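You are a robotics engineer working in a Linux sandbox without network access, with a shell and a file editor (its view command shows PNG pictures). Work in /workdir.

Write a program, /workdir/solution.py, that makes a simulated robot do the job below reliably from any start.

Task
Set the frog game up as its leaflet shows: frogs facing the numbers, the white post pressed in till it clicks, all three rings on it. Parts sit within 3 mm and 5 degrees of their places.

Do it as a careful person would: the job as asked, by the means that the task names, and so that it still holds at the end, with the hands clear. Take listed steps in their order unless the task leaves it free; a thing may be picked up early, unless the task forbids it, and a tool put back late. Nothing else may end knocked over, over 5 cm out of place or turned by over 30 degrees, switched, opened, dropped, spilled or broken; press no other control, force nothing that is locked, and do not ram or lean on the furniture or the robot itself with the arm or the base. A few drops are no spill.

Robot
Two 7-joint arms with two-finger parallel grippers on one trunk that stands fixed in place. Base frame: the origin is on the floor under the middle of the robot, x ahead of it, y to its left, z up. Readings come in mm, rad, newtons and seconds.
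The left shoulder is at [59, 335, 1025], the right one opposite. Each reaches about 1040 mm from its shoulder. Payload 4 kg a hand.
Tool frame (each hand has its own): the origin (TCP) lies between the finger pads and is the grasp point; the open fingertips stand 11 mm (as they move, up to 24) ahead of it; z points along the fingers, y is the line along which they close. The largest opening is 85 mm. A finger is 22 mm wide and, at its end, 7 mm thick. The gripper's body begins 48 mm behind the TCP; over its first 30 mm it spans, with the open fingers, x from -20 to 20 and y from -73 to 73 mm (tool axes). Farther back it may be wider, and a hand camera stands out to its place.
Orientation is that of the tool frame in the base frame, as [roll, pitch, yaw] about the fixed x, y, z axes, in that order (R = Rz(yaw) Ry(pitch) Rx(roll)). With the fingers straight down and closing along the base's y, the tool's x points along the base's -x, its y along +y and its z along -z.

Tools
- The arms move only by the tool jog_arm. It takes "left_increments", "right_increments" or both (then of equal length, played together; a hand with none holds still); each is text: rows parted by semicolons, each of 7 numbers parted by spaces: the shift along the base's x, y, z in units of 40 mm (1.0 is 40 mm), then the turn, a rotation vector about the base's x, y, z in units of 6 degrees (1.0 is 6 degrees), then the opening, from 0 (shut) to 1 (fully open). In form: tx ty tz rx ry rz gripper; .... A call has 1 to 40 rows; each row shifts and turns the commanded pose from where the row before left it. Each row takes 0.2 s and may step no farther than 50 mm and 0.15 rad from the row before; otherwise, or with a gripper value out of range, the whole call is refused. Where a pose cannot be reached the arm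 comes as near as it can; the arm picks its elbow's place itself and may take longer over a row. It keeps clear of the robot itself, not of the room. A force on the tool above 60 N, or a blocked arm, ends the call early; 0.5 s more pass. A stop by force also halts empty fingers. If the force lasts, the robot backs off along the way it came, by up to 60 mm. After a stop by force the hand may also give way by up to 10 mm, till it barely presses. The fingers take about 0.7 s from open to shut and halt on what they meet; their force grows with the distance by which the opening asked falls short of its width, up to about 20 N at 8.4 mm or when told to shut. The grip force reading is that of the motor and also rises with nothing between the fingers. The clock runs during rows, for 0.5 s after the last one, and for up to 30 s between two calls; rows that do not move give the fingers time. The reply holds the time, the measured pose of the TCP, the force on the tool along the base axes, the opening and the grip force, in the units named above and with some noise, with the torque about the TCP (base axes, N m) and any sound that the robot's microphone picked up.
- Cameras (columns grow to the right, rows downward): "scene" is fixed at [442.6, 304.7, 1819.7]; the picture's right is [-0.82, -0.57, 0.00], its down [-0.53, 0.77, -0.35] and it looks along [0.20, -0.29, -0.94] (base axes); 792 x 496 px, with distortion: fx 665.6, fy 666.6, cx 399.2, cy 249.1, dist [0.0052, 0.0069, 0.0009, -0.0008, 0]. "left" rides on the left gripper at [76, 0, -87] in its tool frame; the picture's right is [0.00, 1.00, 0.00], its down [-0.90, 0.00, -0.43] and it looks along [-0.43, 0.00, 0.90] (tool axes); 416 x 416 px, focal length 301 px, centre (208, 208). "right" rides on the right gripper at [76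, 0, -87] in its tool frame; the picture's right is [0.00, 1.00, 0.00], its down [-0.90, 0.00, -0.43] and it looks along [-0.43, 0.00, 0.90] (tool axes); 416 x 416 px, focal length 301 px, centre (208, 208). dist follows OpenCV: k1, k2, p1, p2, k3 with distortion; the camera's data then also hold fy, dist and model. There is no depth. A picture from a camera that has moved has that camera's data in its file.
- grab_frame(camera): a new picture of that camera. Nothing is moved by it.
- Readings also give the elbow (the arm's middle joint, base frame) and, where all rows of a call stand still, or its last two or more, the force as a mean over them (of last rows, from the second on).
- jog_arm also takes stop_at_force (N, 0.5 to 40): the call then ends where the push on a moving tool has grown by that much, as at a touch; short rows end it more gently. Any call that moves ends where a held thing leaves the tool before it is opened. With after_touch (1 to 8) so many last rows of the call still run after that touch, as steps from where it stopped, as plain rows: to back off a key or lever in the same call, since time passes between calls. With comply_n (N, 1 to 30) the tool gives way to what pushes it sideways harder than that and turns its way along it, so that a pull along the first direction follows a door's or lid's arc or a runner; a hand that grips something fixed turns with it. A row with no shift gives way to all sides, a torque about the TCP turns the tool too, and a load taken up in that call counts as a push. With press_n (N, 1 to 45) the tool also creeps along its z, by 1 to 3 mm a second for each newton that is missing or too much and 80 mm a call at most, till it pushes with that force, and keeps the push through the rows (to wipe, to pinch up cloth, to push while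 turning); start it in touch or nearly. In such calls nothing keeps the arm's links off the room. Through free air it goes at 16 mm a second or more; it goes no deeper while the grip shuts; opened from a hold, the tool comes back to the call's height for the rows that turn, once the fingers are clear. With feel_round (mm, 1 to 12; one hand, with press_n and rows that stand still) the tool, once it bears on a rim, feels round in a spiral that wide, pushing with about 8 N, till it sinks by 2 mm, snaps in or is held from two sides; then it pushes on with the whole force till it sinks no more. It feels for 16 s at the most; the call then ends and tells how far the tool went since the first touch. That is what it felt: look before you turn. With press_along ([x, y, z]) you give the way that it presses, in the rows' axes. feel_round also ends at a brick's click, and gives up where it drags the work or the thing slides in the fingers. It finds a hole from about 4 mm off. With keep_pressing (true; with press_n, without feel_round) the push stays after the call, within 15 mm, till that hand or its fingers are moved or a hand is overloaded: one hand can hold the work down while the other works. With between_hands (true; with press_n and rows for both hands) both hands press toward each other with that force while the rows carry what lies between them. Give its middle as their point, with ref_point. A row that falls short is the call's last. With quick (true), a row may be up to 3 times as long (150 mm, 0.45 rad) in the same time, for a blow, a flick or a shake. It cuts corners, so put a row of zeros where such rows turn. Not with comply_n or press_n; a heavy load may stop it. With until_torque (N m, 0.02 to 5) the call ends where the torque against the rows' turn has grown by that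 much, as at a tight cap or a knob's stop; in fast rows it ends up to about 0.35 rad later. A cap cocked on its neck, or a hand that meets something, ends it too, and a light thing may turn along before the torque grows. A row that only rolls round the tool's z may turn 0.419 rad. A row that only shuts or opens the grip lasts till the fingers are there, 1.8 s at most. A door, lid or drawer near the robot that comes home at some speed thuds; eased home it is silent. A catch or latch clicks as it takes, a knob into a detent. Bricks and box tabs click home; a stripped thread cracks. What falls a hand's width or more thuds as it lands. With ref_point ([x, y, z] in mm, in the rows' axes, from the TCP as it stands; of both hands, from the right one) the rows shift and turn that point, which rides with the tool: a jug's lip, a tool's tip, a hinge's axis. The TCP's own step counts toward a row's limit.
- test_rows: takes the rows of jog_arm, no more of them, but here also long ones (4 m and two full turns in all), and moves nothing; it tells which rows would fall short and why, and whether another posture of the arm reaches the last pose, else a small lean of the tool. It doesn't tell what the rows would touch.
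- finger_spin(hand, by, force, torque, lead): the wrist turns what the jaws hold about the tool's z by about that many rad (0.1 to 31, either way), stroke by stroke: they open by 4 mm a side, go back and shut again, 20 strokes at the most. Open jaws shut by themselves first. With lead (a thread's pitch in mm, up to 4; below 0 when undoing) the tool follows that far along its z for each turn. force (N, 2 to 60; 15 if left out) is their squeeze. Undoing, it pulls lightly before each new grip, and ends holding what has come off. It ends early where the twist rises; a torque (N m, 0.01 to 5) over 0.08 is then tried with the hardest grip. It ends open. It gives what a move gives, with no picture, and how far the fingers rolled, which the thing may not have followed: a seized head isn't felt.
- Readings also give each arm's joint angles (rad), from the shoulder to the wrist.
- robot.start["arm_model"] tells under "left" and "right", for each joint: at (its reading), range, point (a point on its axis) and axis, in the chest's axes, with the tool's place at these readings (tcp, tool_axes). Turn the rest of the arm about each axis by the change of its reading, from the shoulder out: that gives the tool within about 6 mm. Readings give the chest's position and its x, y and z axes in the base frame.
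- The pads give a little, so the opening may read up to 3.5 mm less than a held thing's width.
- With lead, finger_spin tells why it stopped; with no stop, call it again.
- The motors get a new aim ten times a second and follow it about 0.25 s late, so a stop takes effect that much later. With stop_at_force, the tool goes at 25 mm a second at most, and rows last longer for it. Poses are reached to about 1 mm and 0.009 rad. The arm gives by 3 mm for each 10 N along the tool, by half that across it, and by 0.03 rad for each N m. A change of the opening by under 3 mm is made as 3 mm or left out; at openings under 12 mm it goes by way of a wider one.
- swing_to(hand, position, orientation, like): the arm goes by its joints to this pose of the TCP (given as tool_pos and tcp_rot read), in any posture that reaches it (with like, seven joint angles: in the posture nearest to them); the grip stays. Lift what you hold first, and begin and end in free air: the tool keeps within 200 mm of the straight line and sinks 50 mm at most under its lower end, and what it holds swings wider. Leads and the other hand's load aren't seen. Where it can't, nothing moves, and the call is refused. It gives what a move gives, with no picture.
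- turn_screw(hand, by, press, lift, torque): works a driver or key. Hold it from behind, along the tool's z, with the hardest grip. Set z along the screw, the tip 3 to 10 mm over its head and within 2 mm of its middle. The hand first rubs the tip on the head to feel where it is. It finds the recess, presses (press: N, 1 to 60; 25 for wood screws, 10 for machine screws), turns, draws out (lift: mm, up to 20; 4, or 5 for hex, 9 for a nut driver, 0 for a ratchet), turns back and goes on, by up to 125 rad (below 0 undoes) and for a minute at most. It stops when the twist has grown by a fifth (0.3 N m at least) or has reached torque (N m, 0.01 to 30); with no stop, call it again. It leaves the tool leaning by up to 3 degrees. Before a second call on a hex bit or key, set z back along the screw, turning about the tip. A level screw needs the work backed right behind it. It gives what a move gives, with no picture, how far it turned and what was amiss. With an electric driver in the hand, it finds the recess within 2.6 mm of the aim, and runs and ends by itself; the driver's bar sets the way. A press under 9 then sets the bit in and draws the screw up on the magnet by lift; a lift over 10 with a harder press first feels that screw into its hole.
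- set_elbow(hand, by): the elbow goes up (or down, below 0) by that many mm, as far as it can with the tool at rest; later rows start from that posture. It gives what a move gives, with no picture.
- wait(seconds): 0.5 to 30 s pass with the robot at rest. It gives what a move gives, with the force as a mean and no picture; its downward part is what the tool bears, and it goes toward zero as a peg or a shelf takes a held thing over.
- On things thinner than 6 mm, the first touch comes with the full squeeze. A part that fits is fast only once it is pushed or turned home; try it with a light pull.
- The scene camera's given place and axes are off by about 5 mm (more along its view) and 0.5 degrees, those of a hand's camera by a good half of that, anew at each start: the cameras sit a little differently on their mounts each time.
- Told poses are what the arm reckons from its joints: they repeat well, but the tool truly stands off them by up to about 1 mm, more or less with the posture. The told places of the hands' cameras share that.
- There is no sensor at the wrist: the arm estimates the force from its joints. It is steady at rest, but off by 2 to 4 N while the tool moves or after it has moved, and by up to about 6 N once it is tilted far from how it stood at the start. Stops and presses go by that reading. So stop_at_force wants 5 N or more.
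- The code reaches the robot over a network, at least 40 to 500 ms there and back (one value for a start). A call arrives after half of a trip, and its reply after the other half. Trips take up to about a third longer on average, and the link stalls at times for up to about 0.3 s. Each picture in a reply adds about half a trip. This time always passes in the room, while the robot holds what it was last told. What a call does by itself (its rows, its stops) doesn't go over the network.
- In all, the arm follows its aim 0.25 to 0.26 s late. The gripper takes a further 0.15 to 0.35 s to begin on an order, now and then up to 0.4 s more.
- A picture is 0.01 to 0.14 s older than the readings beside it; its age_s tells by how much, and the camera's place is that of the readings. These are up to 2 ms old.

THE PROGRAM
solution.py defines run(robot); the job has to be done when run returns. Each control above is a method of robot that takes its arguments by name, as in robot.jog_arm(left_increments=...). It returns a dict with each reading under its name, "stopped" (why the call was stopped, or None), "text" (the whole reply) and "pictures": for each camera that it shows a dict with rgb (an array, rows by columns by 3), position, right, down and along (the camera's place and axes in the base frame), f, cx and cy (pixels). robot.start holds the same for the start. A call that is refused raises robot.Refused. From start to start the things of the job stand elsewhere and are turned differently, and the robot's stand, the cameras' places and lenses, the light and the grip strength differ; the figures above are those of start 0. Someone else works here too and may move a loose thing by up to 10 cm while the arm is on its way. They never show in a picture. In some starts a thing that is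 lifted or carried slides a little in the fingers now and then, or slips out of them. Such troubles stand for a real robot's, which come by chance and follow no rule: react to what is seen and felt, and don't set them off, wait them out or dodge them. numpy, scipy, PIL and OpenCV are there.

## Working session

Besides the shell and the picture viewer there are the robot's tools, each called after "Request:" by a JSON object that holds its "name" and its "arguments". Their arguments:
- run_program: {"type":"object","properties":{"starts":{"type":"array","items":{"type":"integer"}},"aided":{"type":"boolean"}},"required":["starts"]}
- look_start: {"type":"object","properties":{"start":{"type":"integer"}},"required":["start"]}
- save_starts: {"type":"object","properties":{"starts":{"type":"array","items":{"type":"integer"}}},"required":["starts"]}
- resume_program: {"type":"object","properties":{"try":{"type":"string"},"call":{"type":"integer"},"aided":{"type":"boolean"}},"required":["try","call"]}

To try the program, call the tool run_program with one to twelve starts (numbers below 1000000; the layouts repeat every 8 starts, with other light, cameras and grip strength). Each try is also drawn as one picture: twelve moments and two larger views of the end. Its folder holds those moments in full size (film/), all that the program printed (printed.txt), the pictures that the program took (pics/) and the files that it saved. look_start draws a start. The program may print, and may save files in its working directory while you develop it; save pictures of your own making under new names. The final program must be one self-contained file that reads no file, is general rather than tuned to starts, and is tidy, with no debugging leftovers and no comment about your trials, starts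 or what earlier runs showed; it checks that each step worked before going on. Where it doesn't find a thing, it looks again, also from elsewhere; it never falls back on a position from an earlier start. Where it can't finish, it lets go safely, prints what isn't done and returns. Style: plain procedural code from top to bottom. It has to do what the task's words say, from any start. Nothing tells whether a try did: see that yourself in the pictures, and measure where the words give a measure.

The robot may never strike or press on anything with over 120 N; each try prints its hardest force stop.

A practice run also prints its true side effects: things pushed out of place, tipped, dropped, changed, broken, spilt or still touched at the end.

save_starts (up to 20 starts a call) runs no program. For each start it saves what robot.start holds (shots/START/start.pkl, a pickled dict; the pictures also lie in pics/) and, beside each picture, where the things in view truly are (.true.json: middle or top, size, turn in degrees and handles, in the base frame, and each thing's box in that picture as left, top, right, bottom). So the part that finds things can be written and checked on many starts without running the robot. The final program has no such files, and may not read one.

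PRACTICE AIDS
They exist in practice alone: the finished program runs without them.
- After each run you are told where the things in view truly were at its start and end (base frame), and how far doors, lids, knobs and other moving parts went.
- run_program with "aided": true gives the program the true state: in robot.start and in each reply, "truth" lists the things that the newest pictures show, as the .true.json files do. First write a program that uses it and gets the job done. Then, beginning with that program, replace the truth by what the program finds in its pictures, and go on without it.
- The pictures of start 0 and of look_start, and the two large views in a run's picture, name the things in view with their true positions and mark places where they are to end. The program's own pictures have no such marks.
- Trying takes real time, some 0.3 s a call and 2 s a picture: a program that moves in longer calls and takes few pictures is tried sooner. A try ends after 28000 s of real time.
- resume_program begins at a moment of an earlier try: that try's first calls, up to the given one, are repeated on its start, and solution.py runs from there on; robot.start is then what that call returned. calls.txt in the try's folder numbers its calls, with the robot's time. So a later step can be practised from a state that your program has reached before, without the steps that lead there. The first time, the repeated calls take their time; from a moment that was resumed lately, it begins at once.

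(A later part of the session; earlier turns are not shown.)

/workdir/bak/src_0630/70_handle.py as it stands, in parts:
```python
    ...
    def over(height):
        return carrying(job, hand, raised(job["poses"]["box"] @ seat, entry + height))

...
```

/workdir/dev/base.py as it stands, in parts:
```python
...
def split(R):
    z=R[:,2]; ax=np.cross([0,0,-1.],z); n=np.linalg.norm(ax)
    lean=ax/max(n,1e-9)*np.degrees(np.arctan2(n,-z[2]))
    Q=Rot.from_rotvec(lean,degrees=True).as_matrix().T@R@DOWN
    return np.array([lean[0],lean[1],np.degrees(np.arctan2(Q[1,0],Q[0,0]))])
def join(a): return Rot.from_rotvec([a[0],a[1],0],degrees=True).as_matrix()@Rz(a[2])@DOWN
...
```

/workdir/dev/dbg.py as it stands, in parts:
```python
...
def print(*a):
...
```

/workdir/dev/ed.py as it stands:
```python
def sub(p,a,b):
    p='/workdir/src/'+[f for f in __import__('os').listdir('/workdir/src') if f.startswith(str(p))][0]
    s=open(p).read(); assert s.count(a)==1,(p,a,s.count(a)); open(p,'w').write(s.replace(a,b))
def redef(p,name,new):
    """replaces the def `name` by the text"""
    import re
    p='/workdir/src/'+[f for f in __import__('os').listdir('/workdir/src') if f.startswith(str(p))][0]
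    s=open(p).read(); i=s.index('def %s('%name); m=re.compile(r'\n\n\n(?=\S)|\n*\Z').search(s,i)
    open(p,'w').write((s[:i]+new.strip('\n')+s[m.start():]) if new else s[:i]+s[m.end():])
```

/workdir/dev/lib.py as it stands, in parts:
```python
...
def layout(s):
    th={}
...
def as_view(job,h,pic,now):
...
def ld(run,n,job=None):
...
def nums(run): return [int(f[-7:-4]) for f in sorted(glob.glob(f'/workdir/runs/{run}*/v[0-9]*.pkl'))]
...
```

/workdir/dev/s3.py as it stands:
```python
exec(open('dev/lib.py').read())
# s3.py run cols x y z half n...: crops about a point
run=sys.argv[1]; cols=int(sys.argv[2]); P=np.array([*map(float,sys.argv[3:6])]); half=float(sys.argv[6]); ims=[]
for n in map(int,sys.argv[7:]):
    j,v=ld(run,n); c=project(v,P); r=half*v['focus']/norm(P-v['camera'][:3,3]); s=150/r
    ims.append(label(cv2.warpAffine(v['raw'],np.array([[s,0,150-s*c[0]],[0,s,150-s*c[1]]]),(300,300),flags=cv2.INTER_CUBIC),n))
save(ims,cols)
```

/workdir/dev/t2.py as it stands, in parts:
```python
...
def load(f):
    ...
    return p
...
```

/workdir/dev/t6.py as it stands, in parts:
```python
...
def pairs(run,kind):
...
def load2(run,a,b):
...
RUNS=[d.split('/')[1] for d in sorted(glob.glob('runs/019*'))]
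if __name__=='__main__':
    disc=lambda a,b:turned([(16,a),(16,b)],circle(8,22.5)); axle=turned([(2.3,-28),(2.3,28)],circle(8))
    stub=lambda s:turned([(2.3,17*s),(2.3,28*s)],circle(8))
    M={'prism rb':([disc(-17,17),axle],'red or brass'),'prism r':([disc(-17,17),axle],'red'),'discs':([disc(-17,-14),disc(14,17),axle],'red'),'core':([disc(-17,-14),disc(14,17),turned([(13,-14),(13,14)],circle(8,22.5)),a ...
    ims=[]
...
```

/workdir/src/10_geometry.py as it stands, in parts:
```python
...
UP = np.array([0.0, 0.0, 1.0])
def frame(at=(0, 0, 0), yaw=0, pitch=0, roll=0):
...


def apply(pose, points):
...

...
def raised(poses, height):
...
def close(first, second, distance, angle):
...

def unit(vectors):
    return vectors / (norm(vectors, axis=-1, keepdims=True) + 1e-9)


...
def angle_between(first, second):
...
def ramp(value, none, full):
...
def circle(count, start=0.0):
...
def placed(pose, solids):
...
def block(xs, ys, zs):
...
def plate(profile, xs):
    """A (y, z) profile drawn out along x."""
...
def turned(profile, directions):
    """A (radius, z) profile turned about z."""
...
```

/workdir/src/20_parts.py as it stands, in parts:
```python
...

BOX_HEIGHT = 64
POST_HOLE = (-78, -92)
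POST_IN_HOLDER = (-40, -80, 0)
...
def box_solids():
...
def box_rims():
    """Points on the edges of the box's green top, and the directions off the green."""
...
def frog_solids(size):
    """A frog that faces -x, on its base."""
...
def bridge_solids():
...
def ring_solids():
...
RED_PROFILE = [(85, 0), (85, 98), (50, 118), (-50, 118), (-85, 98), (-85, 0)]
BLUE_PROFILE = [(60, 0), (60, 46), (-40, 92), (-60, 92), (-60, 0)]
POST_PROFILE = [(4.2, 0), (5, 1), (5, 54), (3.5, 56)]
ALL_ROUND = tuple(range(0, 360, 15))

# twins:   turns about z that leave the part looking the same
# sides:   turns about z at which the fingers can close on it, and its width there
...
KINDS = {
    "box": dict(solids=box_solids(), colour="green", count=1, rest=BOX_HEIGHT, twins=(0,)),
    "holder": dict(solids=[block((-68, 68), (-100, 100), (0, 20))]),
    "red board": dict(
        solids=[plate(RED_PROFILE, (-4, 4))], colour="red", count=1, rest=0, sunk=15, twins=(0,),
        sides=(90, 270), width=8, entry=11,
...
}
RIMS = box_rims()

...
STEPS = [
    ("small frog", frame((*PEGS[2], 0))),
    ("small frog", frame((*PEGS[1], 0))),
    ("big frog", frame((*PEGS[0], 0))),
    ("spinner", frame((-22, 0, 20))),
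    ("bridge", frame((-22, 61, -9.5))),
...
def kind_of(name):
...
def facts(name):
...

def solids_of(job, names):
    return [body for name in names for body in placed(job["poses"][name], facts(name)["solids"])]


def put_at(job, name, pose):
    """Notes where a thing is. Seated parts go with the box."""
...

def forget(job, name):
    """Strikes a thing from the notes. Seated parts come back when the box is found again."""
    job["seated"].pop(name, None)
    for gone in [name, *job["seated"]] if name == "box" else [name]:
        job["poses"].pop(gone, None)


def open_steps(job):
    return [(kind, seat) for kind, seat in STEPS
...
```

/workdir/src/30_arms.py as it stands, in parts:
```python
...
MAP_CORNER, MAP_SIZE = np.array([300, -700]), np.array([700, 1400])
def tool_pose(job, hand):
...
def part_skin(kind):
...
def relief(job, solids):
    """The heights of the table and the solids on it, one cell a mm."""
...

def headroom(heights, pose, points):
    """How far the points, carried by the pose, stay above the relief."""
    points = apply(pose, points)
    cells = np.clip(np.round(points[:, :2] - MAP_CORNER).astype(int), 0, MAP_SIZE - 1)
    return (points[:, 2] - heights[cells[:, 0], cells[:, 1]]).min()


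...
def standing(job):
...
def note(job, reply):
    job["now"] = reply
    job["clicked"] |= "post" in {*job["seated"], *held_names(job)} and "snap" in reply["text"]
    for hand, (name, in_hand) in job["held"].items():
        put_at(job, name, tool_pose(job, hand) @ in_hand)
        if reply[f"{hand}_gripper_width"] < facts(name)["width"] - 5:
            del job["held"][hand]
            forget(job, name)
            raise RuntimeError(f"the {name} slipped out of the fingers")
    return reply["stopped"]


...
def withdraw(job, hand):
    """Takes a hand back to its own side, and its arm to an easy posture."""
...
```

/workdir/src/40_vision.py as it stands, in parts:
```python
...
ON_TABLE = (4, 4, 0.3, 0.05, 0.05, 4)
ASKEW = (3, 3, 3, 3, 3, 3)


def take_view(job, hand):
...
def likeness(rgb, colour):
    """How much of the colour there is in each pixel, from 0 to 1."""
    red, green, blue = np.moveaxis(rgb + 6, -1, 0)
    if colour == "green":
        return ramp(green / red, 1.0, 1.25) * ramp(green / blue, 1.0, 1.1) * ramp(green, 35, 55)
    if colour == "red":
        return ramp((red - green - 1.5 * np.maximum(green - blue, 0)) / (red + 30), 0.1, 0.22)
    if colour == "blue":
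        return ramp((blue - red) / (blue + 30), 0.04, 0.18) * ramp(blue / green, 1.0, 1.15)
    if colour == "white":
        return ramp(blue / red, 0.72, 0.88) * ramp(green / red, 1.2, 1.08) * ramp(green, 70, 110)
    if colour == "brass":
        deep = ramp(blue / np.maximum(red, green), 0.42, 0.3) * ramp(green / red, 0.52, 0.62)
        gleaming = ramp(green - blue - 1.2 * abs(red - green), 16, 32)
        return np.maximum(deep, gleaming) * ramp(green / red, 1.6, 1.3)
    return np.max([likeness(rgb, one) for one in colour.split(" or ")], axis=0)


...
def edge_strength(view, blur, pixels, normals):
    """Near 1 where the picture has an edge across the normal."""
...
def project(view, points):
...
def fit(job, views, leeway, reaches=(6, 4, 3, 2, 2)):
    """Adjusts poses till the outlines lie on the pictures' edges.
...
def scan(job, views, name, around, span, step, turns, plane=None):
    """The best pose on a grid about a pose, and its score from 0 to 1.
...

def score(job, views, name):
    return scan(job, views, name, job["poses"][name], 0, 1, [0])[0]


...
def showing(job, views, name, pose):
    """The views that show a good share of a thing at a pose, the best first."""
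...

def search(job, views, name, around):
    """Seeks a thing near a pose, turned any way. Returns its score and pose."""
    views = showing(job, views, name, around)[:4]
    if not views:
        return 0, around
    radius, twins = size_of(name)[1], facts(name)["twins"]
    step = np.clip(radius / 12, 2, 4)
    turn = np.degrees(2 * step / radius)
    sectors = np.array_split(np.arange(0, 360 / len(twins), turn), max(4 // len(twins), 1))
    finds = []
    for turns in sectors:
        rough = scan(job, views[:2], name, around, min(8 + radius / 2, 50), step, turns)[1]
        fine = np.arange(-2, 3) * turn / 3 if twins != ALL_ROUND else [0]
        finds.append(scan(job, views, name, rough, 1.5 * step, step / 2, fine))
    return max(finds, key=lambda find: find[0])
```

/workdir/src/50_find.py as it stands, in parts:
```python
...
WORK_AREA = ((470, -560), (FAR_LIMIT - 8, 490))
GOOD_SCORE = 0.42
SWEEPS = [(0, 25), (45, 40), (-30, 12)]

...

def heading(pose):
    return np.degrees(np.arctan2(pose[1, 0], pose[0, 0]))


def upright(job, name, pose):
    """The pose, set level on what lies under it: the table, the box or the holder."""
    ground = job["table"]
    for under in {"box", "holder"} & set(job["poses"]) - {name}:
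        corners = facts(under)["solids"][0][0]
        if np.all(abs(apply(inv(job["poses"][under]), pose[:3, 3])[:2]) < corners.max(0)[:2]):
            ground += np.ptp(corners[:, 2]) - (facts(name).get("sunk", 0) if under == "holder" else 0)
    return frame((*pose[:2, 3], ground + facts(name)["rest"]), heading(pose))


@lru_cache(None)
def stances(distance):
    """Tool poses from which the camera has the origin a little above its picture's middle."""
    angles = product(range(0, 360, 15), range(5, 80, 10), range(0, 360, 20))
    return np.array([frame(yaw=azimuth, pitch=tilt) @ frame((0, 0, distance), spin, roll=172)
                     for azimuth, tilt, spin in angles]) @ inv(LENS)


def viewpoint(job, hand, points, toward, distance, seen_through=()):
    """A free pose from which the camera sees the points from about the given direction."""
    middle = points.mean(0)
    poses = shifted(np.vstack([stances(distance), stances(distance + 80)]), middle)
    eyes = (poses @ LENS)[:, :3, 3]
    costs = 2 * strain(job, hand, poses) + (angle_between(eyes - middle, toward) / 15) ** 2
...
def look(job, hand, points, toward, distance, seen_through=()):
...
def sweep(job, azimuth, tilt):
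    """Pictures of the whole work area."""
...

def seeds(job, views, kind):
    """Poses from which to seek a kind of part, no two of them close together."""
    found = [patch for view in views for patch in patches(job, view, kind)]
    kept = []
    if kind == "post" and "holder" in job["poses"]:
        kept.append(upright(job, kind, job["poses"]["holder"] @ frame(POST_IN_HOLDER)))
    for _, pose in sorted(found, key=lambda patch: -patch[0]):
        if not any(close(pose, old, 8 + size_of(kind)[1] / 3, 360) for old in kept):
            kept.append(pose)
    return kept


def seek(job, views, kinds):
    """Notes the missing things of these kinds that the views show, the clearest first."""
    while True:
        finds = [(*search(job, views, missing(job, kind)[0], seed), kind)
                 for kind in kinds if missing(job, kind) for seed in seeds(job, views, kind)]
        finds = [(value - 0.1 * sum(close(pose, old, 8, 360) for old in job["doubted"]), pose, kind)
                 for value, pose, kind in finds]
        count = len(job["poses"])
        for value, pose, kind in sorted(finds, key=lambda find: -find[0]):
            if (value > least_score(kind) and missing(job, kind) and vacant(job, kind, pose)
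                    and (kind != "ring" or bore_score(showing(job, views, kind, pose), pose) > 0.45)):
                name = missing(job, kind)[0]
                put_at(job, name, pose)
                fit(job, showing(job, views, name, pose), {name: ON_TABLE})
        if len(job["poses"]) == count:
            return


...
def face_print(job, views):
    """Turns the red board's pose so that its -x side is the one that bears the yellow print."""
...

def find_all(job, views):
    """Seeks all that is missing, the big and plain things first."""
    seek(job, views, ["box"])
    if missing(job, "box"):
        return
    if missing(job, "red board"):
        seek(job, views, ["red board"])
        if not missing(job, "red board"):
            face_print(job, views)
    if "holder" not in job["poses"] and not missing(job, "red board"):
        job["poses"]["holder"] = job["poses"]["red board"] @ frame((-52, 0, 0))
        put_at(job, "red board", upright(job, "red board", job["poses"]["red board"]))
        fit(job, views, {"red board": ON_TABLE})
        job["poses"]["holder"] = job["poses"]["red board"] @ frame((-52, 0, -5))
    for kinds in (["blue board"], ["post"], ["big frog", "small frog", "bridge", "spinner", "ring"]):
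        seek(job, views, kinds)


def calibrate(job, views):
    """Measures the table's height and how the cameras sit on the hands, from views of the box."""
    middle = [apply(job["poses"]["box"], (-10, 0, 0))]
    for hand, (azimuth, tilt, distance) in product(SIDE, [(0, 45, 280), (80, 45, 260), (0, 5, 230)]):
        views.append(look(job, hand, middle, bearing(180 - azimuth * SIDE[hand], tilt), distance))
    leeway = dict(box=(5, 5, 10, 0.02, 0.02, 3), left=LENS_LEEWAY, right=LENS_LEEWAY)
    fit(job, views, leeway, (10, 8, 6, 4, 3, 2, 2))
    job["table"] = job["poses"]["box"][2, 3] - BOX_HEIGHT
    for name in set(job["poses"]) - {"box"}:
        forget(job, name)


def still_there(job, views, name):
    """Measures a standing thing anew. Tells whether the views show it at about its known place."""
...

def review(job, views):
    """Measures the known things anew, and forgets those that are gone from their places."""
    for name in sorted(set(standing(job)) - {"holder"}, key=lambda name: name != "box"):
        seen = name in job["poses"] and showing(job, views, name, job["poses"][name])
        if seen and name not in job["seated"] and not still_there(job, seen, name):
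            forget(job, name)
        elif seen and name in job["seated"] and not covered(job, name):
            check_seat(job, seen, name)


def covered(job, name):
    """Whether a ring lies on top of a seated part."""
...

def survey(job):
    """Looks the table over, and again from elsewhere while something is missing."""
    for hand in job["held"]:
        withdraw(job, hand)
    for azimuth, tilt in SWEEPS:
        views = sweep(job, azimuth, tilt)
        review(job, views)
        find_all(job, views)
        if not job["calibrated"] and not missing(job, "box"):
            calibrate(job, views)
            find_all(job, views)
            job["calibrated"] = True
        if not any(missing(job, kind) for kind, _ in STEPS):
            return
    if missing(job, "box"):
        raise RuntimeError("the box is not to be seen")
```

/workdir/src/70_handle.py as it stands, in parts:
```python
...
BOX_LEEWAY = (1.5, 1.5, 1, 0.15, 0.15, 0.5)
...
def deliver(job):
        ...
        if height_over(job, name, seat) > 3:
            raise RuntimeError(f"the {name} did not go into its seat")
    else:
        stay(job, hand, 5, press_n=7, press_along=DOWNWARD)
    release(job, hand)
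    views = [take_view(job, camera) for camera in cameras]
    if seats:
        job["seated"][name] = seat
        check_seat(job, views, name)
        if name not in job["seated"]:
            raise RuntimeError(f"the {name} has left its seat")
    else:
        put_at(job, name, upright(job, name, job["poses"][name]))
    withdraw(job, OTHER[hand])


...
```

View /workdir/v/a.png

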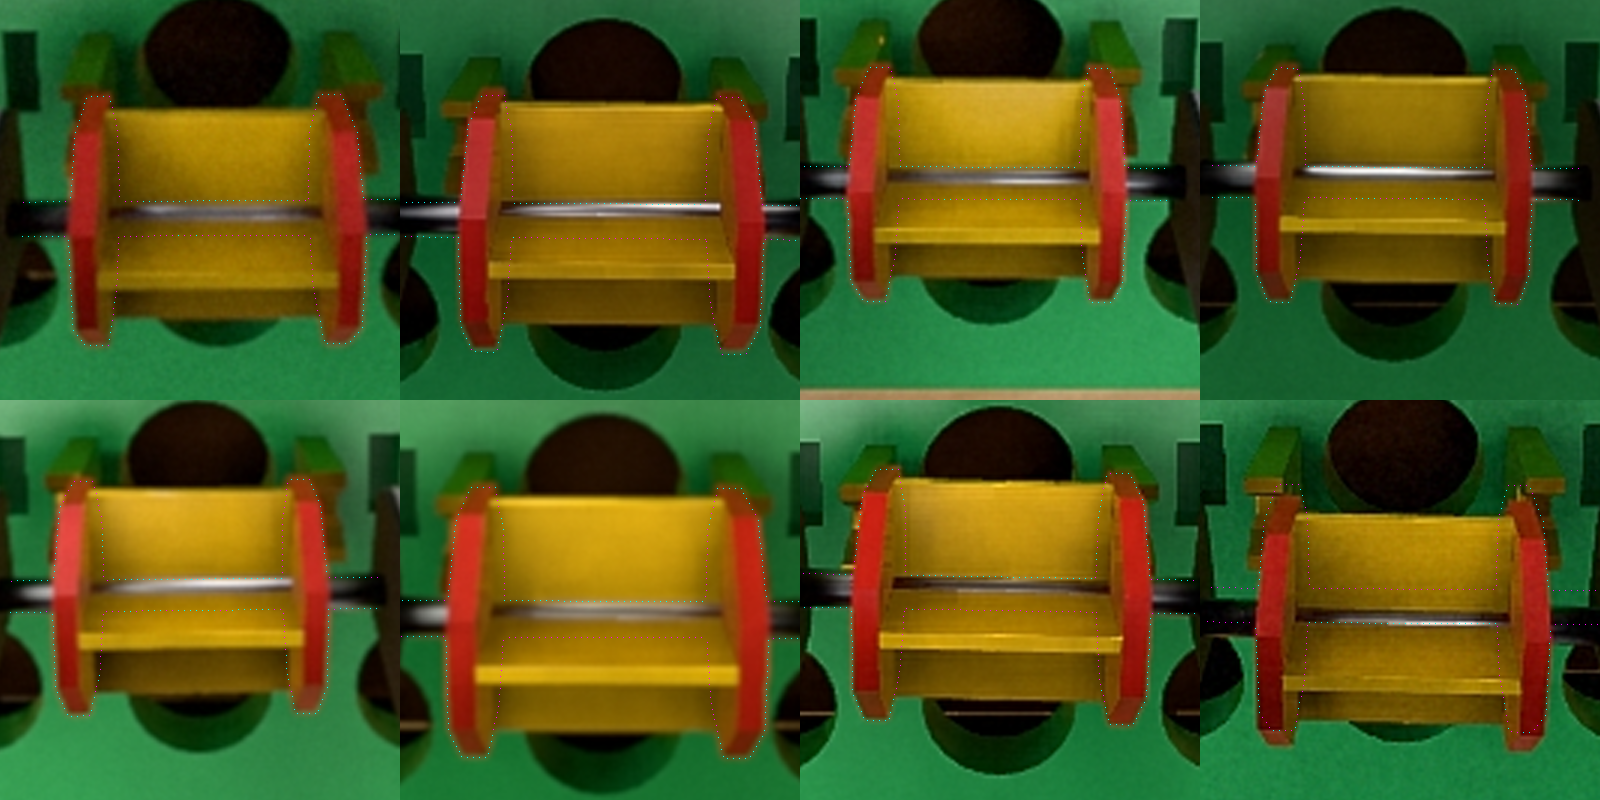

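```bash
cd /workdir && cat > /tmp/e.py <<'E'
exec(open('/workdir/dev/ed.py').read())
redef(20,'spinner_solids','''
def spinner_solids():
    """Two red discs, the paddles between them and the axle."""
    pieces = [(16, -17, -14), (16, 14, 17), (13, -14, 14), (2.3, -28, 28)]
    return placed(frame(roll=90), [turned([(radius, start), (radius, end)], circle(8, 22.5))
                                   for radius, start, end in pieces])
''')
E
python /tmp/e.py; cat > /tmp/d.py <<'E'
exec(open('dev/t6.py').read().split("if __name__")[0])
for run in RUNS:
    N=nums(run); out=[]; P=pairs(run,'spinner')
    if not P: continue
    T=layout(int(run[-2:])%8)['spinner']
    for c in ('red','red or brass'):
        KINDS['spinner']['colour']=c
        j,_=ld(run,N[12]); V=[]
        for n in N[:6]:
            h,pic,jj,_=pickle.load(open(f'runs/{run}/v{n:03d}.pkl','rb')); V.append(as_view(j,h,pic,jj['now']))
        j['poses'].pop('spinner',0); F=sorted([(search(j,V,'spinner',s)) for s in seeds(j,V,'spinner')],key=lambda f:-f[0])
        s=' '.join('%.2f@%.0f'%(v,norm((p-T)[:2,3])) for v,p in F[:3])
        n=max(x for x in N if x<P[0][0]); j,v=ld(run,n); ok=still_there(j,[v],'spinner'); s+=' hov %.2f'%score(j,[v],'spinner'); hov=j['poses']['spinner']; j0=ld(run,N[N.index(n)+1])[0]
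        j,V=load2(run,*P[0]); h=list(j['held'])[0]; TT=tool_pose(j,h); e=j['poses']['spinner']
        val,sl=scan(j,V,'spinner',e,21,1.5,[0],TT@frame(roll=90))
        fit(j,V,{'spinner':(2.5,.3,2.5,.4,.01,.4),'box':BOX_LEEWAY})
        out.append(s+' in %.2f scan %.2f %s'%(score(j,V,'spinner'),val,np.round((sl-e)[:3,3]@TT[:3,:3])[[0,2]]))
    print(run[-2:],' | '.join(out))
E
python /tmp/d.py
```

```text
16 0.45@2 0.45@1 hov 0.55 in 0.60 scan 0.55 [-0. -1.] | 0.50@1 0.42@192 0.35@162 hov 0.45 in 0.62 scan 0.58 [ 2. -1.]
17 0.44@0 0.44@1 hov 0.55 in 0.61 scan 0.54 [ 2. -0.] | 0.48@1 0.46@478 0.38@283 hov 0.48 in 0.61 scan 0.58 [ 2. -2.]
19 0.44@1 0.43@2 hov 0.52 in 0.57 scan 0.55 [2. 0.] | 0.46@2 0.44@440 0.37@304 hov 0.53 in 0.57 scan 0.58 [2. 0.]
20 0.44@1 0.44@1 hov 0.53 in 0.56 scan 0.54 [-0.  1.] | 0.47@1 0.33@738 0.31@314 hov 0.46 in 0.53 scan 0.55 [ 2. -2.]
21 0.44@1 0.43@1 hov 0.50 in 0.51 scan 0.54 [-1. -0.] | 0.49@1 0.42@164 0.31@753 hov 0.45 in 0.49 scan 0.53 [-2. -1.]
22 0.40@1 0.40@1 hov 0.44 in 0.57 scan 0.55 [1. 0.] | 0.43@0 0.34@738 0.33@371 hov 0.41 in 0.56 scan 0.59 [ 2. -2.]
23 0.46@2 0.46@1 hov 0.57 in 0.54 scan 0.54 [1. 0.] | 0.50@1 0.44@372 0.32@730 hov 0.44 in 0.57 scan 0.57 [1. 0.]
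24 0.47@0 0.46@1 hov 0.58 in 0.58 scan 0.54 [-2. -1.] | 0.50@1 0.47@258 0.34@674 hov 0.49 in 0.62 scan 0.59 [-0. -3.]
25 0.41@1 0.41@1 hov 0.52 in 0.55 scan 0.58 [ 2. -0.] | 0.44@1 0.35@887 0.31@225 hov 0.50 in 0.54 scan 0.57 [ 3. -2.]
26 0.48@1 0.48@1 0.20@478 hov 0.59 in 0.66 scan 0.59 [-0. -0.] | 0.47@1 0.47@1 0.35@205 hov 0.54 in 0.72 scan 0.65 [-0. -0.]
27 0.45@1 0.45@1 hov 0.58 in 0.57 scan 0.54 [-0. -2.] | 0.47@1 0.34@771 0.24@446 hov 0.51 in 0.57 scan 0.54 [-0. -2.]
```

```bash
cd /workdir && cat > dev/sc.py <<'E'
import re,glob,sys,collections,numpy as np
D=collections.defaultdict(list)
for f in sorted(sum((glob.glob(f'runs/{r}*/log.txt') for r in sys.argv[1:]),[])):
    L=open(f).read().split('\n'); st=None; best={}
    for l in L:
        if l.startswith('=='): st=0; calls=[]
        if l.startswith('Trouble'): st=None
        m=re.match(r'  #(\d+) fit ([a-z ]+?)( \d)? (-?\d\.\d\d) ',l)
        if m and st is not None:
            c=int(m[1])
            if c not in calls: calls.append(c)
            k=(m[2],len(calls)-1,'box' in l[10:] and m[2]!='box',f,c); best[k]=max(best.get(k,0),float(m[4]))
    for k,v in best.items(): D[k[:3]].append(v)
for k in sorted(D):
    if k[1]<5 and len(D[k])>4: print(k,len(D[k]),np.percentile(D[k],[0,10,50,100]).round(2))
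E
python dev/sc.py 019; tail -22 runs/019_start21/log.txt | cut -c1-150 | grep -v "#24"; python - <<'E'
exec(open('dev/lib.py').read()); print(nums('019_start18')[24:])
E
python dev/s3.py 019_start18 6 762 353 754 50 90 92 94 135 137 139 151 2>&1 | tail -1
```

```text
('big frog', 0, False) 12 [0.71 0.75 0.8  0.85]
('big frog', 1, True) 12 [0.66 0.73 0.76 0.82]
('big frog', 2, True) 12 [0.63 0.74 0.76 0.8 ]
('big frog', 3, True) 12 [0.67 0.74 0.78 0.82]
('big frog', 4, False) 21 [0.54 0.55 0.79 0.87]
('blue board', 0, False) 21 [0.83 0.84 0.88 0.92]
('blue board', 1, True) 21 [0.71 0.76 0.79 0.84]
('blue board', 2, True) 21 [0.7  0.73 0.8  0.85]
('blue board', 3, True) 20 [0.69 0.71 0.78 0.86]
('blue board', 4, False) 29 [0.71 0.73 0.78 0.89]
('box', 4, False) 9 [0.84 0.86 0.89 0.93]
('bridge', 0, False) 22 [0.57 0.68 0.74 0.8 ]
('bridge', 1, True) 20 [0.54 0.59 0.62 0.69]
('bridge', 2, True) 20 [0.52 0.56 0.64 0.7 ]
('bridge', 3, True) 20 [0.59 0.64 0.68 0.73]
('bridge', 4, False) 29 [0.6  0.67 0.69 0.77]
('post', 0, False) 11 [0.47 0.57 0.61 0.79]
('post', 1, True) 11 [0.59 0.59 0.68 0.78]
('post', 2, True) 11 [0.64 0.65 0.71 0.83]
('post', 3, True) 11 [0.28 0.29 0.35 0.52]
('post', 4, False) 18 [0.57 0.67 0.74 0.87]
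('red board', 0, False) 11 [0.75 0.76 0.83 0.88]
('red board', 1, True) 11 [0.74 0.79 0.83 0.87]
('red board', 2, True) 11 [0.73 0.76 0.8  0.84]
('red board', 3, True) 10 [0.74 0.78 0.82 0.85]
('red board', 4, False) 19 [0.74 0.77 0.79 0.86]
('ring', 0, False) 30 [0.61 0.65 0.74 0.89]
('ring', 1, True) 27 [0.63 0.69 0.77 0.84]
('ring', 2, True) 27 [0.56 0.69 0.74 0.85]
('ring', 3, False) 27 [0.67 0.69 0.74 0.89]
('ring', 4, False) 9 [0.51 0.54 0.63 0.83]
('small frog', 0, False) 25 [0.39 0.62 0.72 0.83]
('small frog', 1, True) 23 [0.7  0.74 0.82 0.86]
('small frog', 2, True) 23 [0.73 0.75 0.8  0.89]
('small frog', 3, True) 23 [0.73 0.76 0.79 0.87]
('small frog', 4, False) 32 [0.53 0.62 0.8  0.84]
('spinner', 0, False) 13 [0.4  0.45 0.53 0.57]
('spinner', 1, True) 13 [0.39 0.42 0.5  0.54]
('spinner', 2, True) 13 [0.36 0.4  0.45 0.56]
('spinner', 3, True) 13 [0.11 0.49 0.54 0.64]
('spinner', 4, False) 22 [0.2  0.26 0.54 0.63]
== big frog right cost 5.6  t 673.7 call 240
  #251 fit big frog 0.49 [0.14 -0.47 -3.62 -0.16 -0.55 -0.20]; box 0.70 [-0.28 0.52 0.03 -0.04 -0.03 0.00]
  #251 fit big frog 0.66 [0.32 -0.42 0.90 0.07 -1.34 -0.18]; box 0.70 [-0.27 0.52 0.04 -0.05 -0.03 0.00]
  #255 fit big frog 0.63 [0.07 0.03 0.18 0.05 0.18 -0.12]; box 0.69 [0.02 0.01 0.03 0.03 0.00 0.02]
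  #255 fit big frog 0.63 [-1.68 0.02 2.52 0.02 3.12 -0.10]; box 0.69 [0.02 0.01 0.02 0.03 -0.00 0.02]
    #258 off seat [0.52 -0.04 7.40 -0.03 -0.29 -0.16] [-3.4, 0.9, -0.1]
    #259 jog_a [('press', 12), ('feel_', 4)] [-2.8, -0.1, 6.2] 46.0 the right went: [-3.7, -1.5, -0.2]
    #259 off seat [-3.34 -0.87 0.75 0.12 -0.74 0.35] [-2.8, -0.1, 6.2]
    #260 jog_a [('press', 12)] [-5.5, -0.5, 9.0] 46.0 
    #260 off seat [-3.23 -0.82 0.75 0.12 -0.74 0.24] [-5.5, -0.5, 9.0]
  #262 fit big frog 0.60 [-0.07 0.22 -0.61 -0.12 1.05 0.20]; box 0.57 [1.28 -1.10 -0.43 0.07 -0.22 0.07]
  #262 fit big frog 0.67 [-0.92 0.19 0.66 -0.14 1.04 0.22]; box 0.55 [0.56 0.55 2.20 0.30 0.01 -0.11]
  #266 fit big frog 0.70 [-0.33 -0.19 -2.00 -0.00 -0.14 0.26]
  NOT SITTING big frog
Trouble: the big frog has left its seat.
Not set up: big frog, spinner, bridge, bridge, red board, blue board, blue board, post, ring, ring, ring, the post's click
[67, 72, 74, 76, 79, 81, 92, 94, 96, 98, 100, 103, 105, 114, 115, 118, 119, 124, 125, 128, 129, 132, 138, 140, 142, 144, 146, 149, 151]
IndexError: list index out of range
```

```bash
cd /workdir && cat > /tmp/e.py <<'E'
exec(open('/workdir/dev/ed.py').read())
import re
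p='/workdir/src/20_parts.py'; s=open(p).read()
i=s.index('# twins:'); j=s.index('RIMS = box_rims()')
s=s[:i]+'''# match:   the least score with which near pictures show the part
# rest:    how high its frame is when it stands; sunk: how deep it stands in the holder
# twins:   turns about z that leave it looking the same
# sides:   turns about z at which the fingers close on it when it stands, and its width there
# holds:   spots where the pads may lie, and how high these are over what it stands on
# across:  a second such turn and width, for when it has fallen over
# pivot:   by about how much it may turn between the pads
# entry:   how far it goes down from first meeting the box to its seat
KINDS = {
    "box": dict(
        solids=box_solids(), colour="green", count=1, match=0.5, rest=BOX_HEIGHT, twins=(0,)),
    "holder": dict(solids=[block((-68, 68), (-100, 100), (0, HOLDER_HEIGHT))]),
    "red board": dict(
        solids=[plate(RED_PROFILE, (-4, 4))], colour="red", count=1, match=0.55, rest=0, sunk=15,
        twins=(0,), sides=(90, 270), width=8, pivot=3, entry=11,
        holds=[((0, y, min(104, 130 - 0.6 * abs(y))), 60) for y in range(-60, 61, 15)]),
    "blue board": dict(
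        solids=[plate(BLUE_PROFILE, (-4, 4))], colour="blue", count=2, match=0.55, rest=0, sunk=15,
        twins=(0,), sides=(90, 270), width=8, pivot=3, entry=11,
        holds=[((0, y, 58 - 0.46 * y), 30) for y in range(-30, 31, 15)]),
    "big frog": dict(
        solids=frog_solids(1), colour="brass", count=1, match=0.52, rest=0,
        twins=(0,), sides=(180, 0), width=46, across=(90, 52.6), pivot=3, entry=9,
        holds=[((x, 0, 8), 8) for x in (1, -6, -13)]),
    "small frog": dict(
        solids=frog_solids(0.65), colour="brass", count=2, match=0.52, rest=0,
        twins=(0,), sides=(180, 0), width=30, across=(90, 34.2), pivot=3, entry=9,
        holds=[((x, 0, 7.5), 7.5) for x in (1, -4, -9)]),
    "spinner": dict(
        solids=spinner_solids(), colour="red", count=1, match=0.36, rest=14.8,
        twins=(0, 180), sides=(0, 180), width=56, across=(90, 29.6), pivot=0.01, entry=10,
        holds=[((0, 0, 0), 14)]),
    "bridge": dict(
        solids=bridge_solids(), colour="brass", count=2, match=0.46, rest=0,
        twins=(0, 180), sides=(90, 270), width=16, across=(0, 53), pivot=3, entry=10,
        holds=[((0, 0, 38), 24)]),
    "ring": dict(
        solids=ring_solids(), colour="brass", count=3, match=0.5, rest=0,
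        twins=ALL_ROUND, sides=ALL_ROUND, width=28.6, pivot=0.6, entry=45,
        holds=[((0, 0, 4.5), 4.5)]),
    "post": dict(
        solids=[turned(POST_PROFILE, circle(24))], colour="white", count=1, match=0.34, rest=0,
        sunk=13, twins=ALL_ROUND, sides=ALL_ROUND, width=10, pivot=3, entry=11,
        holds=[((0, 0, 44), 26)]),
}
'''+s[j:]
s=s.replace('BOX_HEIGHT = 64\n','BOX_HEIGHT, HOLDER_HEIGHT = 64, 20\n')
open(p,'w').write(s)
redef(20,'forget','''
def forget(job, name):
    """Strikes a thing from the notes. Seated parts come back when the box is found again."""
    job["seated"].pop(name, None)
    job["last seen"][name] = job["poses"][name]
    for gone in [name, *job["seated"]] if name == "box" else [name]:
        del job["poses"][gone]
''')
sub(20,'def solids_of(job, names):','''@lru_cache(None)
def corners_of(name):
    return np.vstack([corners for corners, _ in facts(name)["solids"]])


def size_of(name):
    """The middle of a thing in its own frame, and its radius about that."""
    corners = corners_of(name)
    middle = (corners.min(0) + corners.max(0)) / 2
    return middle, norm(corners - middle, axis=1).max()


def solids_of(job, names):''')
redef(40,'size_of','')
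sub(10,'def unit(vectors):','''def heading(pose):
    return np.degrees(np.arctan2(pose[1, 0], pose[0, 0]))


def tilt_of(pose):
    return angle_between(pose[:3, 2], UP)


def bearing(azimuth, tilt):
    """The direction that leans by the tilt off the vertical, toward the azimuth."""
    return frame(yaw=azimuth, pitch=tilt)[:3, 2]


def unit(vectors):''')
redef(50,'bearing',''); redef(50,'heading','')
sub(30,'''reply[f"{hand}_gripper_width"] < facts(name)["width"] - 5:''','''reply[f"{hand}_gripper_width"] < job["held width"] - 5:''')
sub(40,'''    if colour == "brass":
        deep = ramp(blue / np.maximum(red, green), 0.42, 0.3) * ramp(green / red, 0.52, 0.62)
        gleaming = ramp(green - blue - 1.2 * abs(red - green), 16, 32)
        return np.maximum(deep, gleaming) * ramp(green / red, 1.6, 1.3)
    return np.max([likeness(rgb, one) for one in colour.split(" or ")], axis=0)
''','''    deep = ramp(blue / np.maximum(red, green), 0.42, 0.3) * ramp(green / red, 0.52, 0.62)
    gleaming = ramp(green - blue - 1.2 * abs(red - green), 16, 32)
    return np.maximum(deep, gleaming) * ramp(green / red, 1.6, 1.3)
''')
sub(40,'''"""How much of the colour there is in each pixel, from 0 to 1."""''','''"""How green, red, blue, white or brass each pixel is, from 0 to 1."""''')
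sub(40,'ASKEW = (3, 3, 3, 3, 3, 3)\n','ASKEW = (3, 3, 3, 3, 3, 3)\nFALLEN = (6, 6, 4, 15, 15, 15)\n')
redef(40,'search','')
s=open('/workdir/src/40_vision.py').read(); open('/workdir/src/40_vision.py','w').write(s.rstrip('\n')+'\n\n\n')

sub(50,'GOOD_SCORE = 0.42\n','FROM_AFAR = 0.8  # the share of a near picture\'s score that a far one has to reach\n')
redef(50,'upright','''
def ground(job, name, spot):
    """How high over the table the box or the holder is at a spot, if one of them is there."""
    for under in {"box", "holder"} & set(job["poses"]) - {name}:
        corners = facts(under)["solids"][0][0]
        if np.all(abs(apply(inv(job["poses"][under]), spot)[:2]) < corners.max(0)[:2]):
            return np.ptp(corners[:, 2])
    return 0


def upright(job, name, pose):
    """The pose, set level on what lies under it, or into the holder."""
    height = ground(job, name, pose[:3, 3])
    height -= facts(name).get("sunk", 0) * (height == HOLDER_HEIGHT)
    return frame((*pose[:2, 3], job["table"] + height + facts(name)["rest"]), heading(pose))


def laid(job, name, pose):
    """The pose, raised or lowered till the part touches what lies under it."""
    corners = apply(pose, corners_of(name))
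    return raised(pose, job["table"] + ground(job, name, corners.mean(0)) - corners[:, 2].min())
''')
redef(50,'seek','''
def search(job, views, name, around):
    """Seeks a thing that stands near a pose, turned any way. Returns its score and pose."""
    views = showing(job, views, name, around)[:4]
    if not views:
        return 0, around
    radius, twins = size_of(name)[1], facts(name)["twins"]
    step = np.clip(radius / 12, 2, 4)
    turn = np.degrees(2 * step / radius)
    sectors = np.array_split(np.arange(0, 360 / len(twins), turn), max(4 // len(twins), 1))
    fine = np.arange(-2, 3) * turn / 3 if twins != ALL_ROUND else [0]
    for span in (min(8 + radius / 2, 50), 16):
        rough = [scan(job, views[:2], name, around, span, step, turns)[1] for turns in sectors]
        value, pose = best_of(scan(job, views, name, pose, 1.5 * step, step / 2, fine)
                              for pose in rough)
        if vacant(job, name, pose):
            return value, pose
    return 0, around


def seek(job, views, kinds):
    """Notes the missing things of these kinds that the views show standing, the clearest first."""
    while True:
        finds = [(*search(job, views, missing(job, kind)[0], seed), kind)
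                 for kind in kinds if missing(job, kind) for seed in seeds(job, views, kind)]
        count = len(job["poses"])
        for value, pose, kind in sorted(finds, key=lambda find: -find[0]):
            if (value > FROM_AFAR * facts(kind)["match"] and missing(job, kind)
                    and vacant(job, kind, pose) and has_bore(job, views, kind, pose)):
                name = missing(job, kind)[0]
                put_at(job, name, pose)
                fit(job, showing(job, views, name, pose), {name: ON_TABLE})
        if len(job["poses"]) == count:
            return
''')
redef(50,'least_score','')
redef(50,'bore_score','''
def has_bore(job, views, name, pose):
    """Whether a ring shows the rim of its hole, which tells it from other round things."""
    if kind_of(name) != "ring" or tilt_of(pose) > 20:
        return True
    rim = [apply(pose, np.c_[radius * circle(24), np.full(24, 9)]) for radius in (7.5, 8)]
    strengths = []
    for view in showing(job, views, name, pose):
        inner, outer = project(view, rim[0]), project(view, rim[1])
        strengths.append(edge_strength(view, 1, inner[None], unit(outer - inner)).mean())
    return sum(strengths) > 0.45 * len(strengths)
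''')
redef(50,'vacant','''
def vacant(job, name, pose):
    """Whether a part could be at the pose beside the known things."""
    heights = relief(job, solids_of(job, set(standing(job)) - {"holder", name}))
    points = apply(pose, part_skin(kind_of(name)))
    return np.mean(heights[cells_of(points)] > points[:, 2].min() + 2) < 0.25
''')
redef(30,'headroom','''
def cells_of(points):
    return tuple(np.clip(np.round(points[:, :2] - MAP_CORNER).astype(int), 0, MAP_SIZE - 1).T)


def headroom(heights, pose, points):
    """How far the points, carried by the pose, stay above the relief."""
    points = apply(pose, points)
    return (points[:, 2] - heights[cells_of(points)]).min()
''')
sub(40,'def score(job, views, name):','''def best_of(finds):
    return max(finds, key=lambda find: find[0])


def score(job, views, name):''')
redef(50,'find_all','''
def find_standing(job, views):
    """Seeks the parts as they stand ready, the big and plain ones first."""
    seek(job, views, ["red board"])
    if not missing(job, "red board"):
        face_print(job, views)
        job["poses"]["holder"] = job["poses"]["red board"] @ frame((-52, 0, 0))
        put_at(job, "red board", upright(job, "red board", job["poses"]["red board"]))
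        fit(job, views, {"red board": ON_TABLE})
        job["poses"]["holder"] = job["poses"]["red board"] @ frame((-52, 0, -5))
    for kinds in (["blue board", "spinner"], ["post"], ["big frog", "small frog", "bridge", "ring"]):
        seek(job, views, kinds)
''')
sub(50,'''    for name in set(job["poses"]) - {"box"}:
        forget(job, name)
''','''    job["poses"] = {"box": job["poses"]["box"]}
    job["calibrated"] = True
''')
redef(50,'still_there','''
def fallen_poses(job, views, name, spot):
    """The likeliest poses of a part that lies about the spot, any side up."""
    middle, radius = size_of(name)
    step, finds = np.clip(radius / 12, 2.5, 5), []
    rolls = range(0, 360, 30) if facts(name)["twins"] != ALL_ROUND else (0, 180)
    for pitch, roll in [*product(range(-60, 61, 30), rolls), (90, 0), (-90, 0)]:
        pose = laid(job, name, frame(spot, 0, pitch, roll) @ frame(-middle))
        finds.append(scan(job, views, name, pose, 4 * step, step, range(0, 360, 15), frame(spot)))
    return [pose for _, pose in sorted(finds, key=lambda find: -find[0])[:12]]


def refined(job, views, name, pose, leeway):
    """The score and pose of a part after fitting it from a rough pose."""
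    trial = dict(job, poses={**job["poses"], name: pose})
    views = [dict(view) for view in views]
    fit(trial, views, {name: leeway}, (10, 8, 6, 5, 4, 3, 2, 2))
    return score(trial, views, name), trial["poses"][name]


def identify(job, views, name, spot):
    """Notes how near views show a missing part about a spot: seated, standing or fallen over."""
    least, twins = facts(name)["match"], facts(name)["twins"]
    for kind, seat in open_steps(job):
        goal = job["poses"]["box"] @ seat
        if kind == kind_of(name) and norm(goal[:2, 3] - spot[:2]) < 40:
            job["seated"][name] = seat
            put_at(job, name, goal)
            if sits(job, views, name, least):
                return
            del job["seated"][name], job["poses"][name]
    standing_pose = search(job, views, name, upright(job, name, frame(spot)))[1]
    value, pose = refined(job, views, name, standing_pose, ON_TABLE)
    finds = [refined(job, views, name, rough, FALLEN) for rough in fallen_poses(job, views, name, spot)]
    value, pose = best_of([(value + 0.05, pose)] + finds)
    if tilt_of(pose) > 1 and close(pose, laid(job, name, pose), 3, 1):
        pose = laid(job, name, pose)
    if twins == ALL_ROUND:
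        pose = pose @ frame(yaw=np.degrees(np.arctan2(pose[2, 1], pose[2, 0])))
    if value > least and vacant(job, name, pose) and has_bore(job, views, name, pose):
        put_at(job, name, pose)
        if name == "red board":
            face_print(job, views)


def examine(job, name, around):
    """Looks from close by and from three sides for a missing part near a pose."""
    middle, radius = size_of(name)
    spot, distance = apply(laid(job, name, around), middle), 140 + 2.2 * radius
    hand = "left" if spot[1] > 0 else "right"
    views = [look(job, hand, [spot], bearing(180, 10), distance)]
    near = [apply(pose, middle) for pose in seeds(job, views, kind_of(name))]
    spot = min(near, key=lambda point: norm(point[:2] - spot[:2]), default=None)
    if spot is not None:
        views += [look(job, hand, [spot], bearing(azimuth, 42), distance) for azimuth in (120, 240)]
        identify(job, views, name, spot)


def recover(job, views, name):
    """Examines where a missing part was last seen, then the nearest patches of its colour."""
    places = seeds(job, views, kind_of(name))
    if name in job["last seen"]:
        last = job["last seen"][name]
        places = [last] + sorted(places, key=lambda pose: norm((pose - last)[:2, 3]))
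    for pose in places[:4]:
        if name not in job["poses"]:
            examine(job, name, pose)


def still_there(job, views, name, share=1.0):
    """Measures a loose thing anew. Tells whether the views show it at about its known place."""
    value, pose = scan(job, views, name, job["poses"][name], 6, 1, (-4, -2, 0, 2, 4))
    if value < 0.9 * share * facts(name)["match"]:
        return False
    put_at(job, name, pose)
    fit(job, views, {name: ON_TABLE}, (4, 3, 2, 2))
    return True
''')
redef(50,'check_seat','''
def sits(job, views, name, least):
    """Whether the views show a part in its seat with that score, and no better beside it."""
    seat = job["poses"][name]
    in_seat, _ = best_of(scan(job, views, name, raised(seat, height), 1.5, 0.75, [0])
                         for height in (-1, 0, 1))
    _, pose = best_of(scan(job, views, name, raised(seat, height), 9, 1.5, (-6, 0, 6))
                      for height in (0, 5, 10))
    value, pose = refined(job, views, name, pose, ASKEW)
    if close(seat, pose, 3, 360):
        return max(value, in_seat) > least
    return in_seat > max(least, value - 0.1)
''')
redef(50,'review','''
def review(job, views):
    """Measures the known things anew, and forgets those that are gone from their places."""
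    for name in sorted(set(standing(job)) - {"holder"}, key=lambda name: name != "box"):
        seen = name in job["poses"] and showing(job, views, name, job["poses"][name])
        if seen and name in job["seated"]:
            if not covered(job, name) and not sits(job, seen, name, 0.5 * facts(name)["match"]):
                forget(job, name)
        elif seen and not still_there(job, seen, name, FROM_AFAR):
            forget(job, name)
''')
redef(50,'survey','''
def survey(job):
    """Looks the table over, and again from elsewhere while something is missing."""
    for hand in job["held"]:
        withdraw(job, hand)
    for azimuth, tilt in SWEEPS:
        views = sweep(job, azimuth, tilt)
        review(job, views)
        seek(job, views, ["box"])
        if missing(job, "box"):
            continue
        if job["held"]:
            return
        if not job["calibrated"]:
            find_standing(job, views)
            calibrate(job, views)
            find_standing(job, views)
        for name in lost_parts(job):
            recover(job, views, name)
        if not lost_parts(job):
            return
    if missing(job, "box"):
        raise RuntimeError("the box is not to be seen")
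''')
sub(50,'def seeds(job, views, kind):','''def lost_parts(job):
    return [name for kind in dict(STEPS) for name in missing(job, kind)]


def seeds(job, views, kind):''')
E
python /tmp/e.py && python -c "
exec(open('dev/lib.py').read())"
```

```text
(no output)
```

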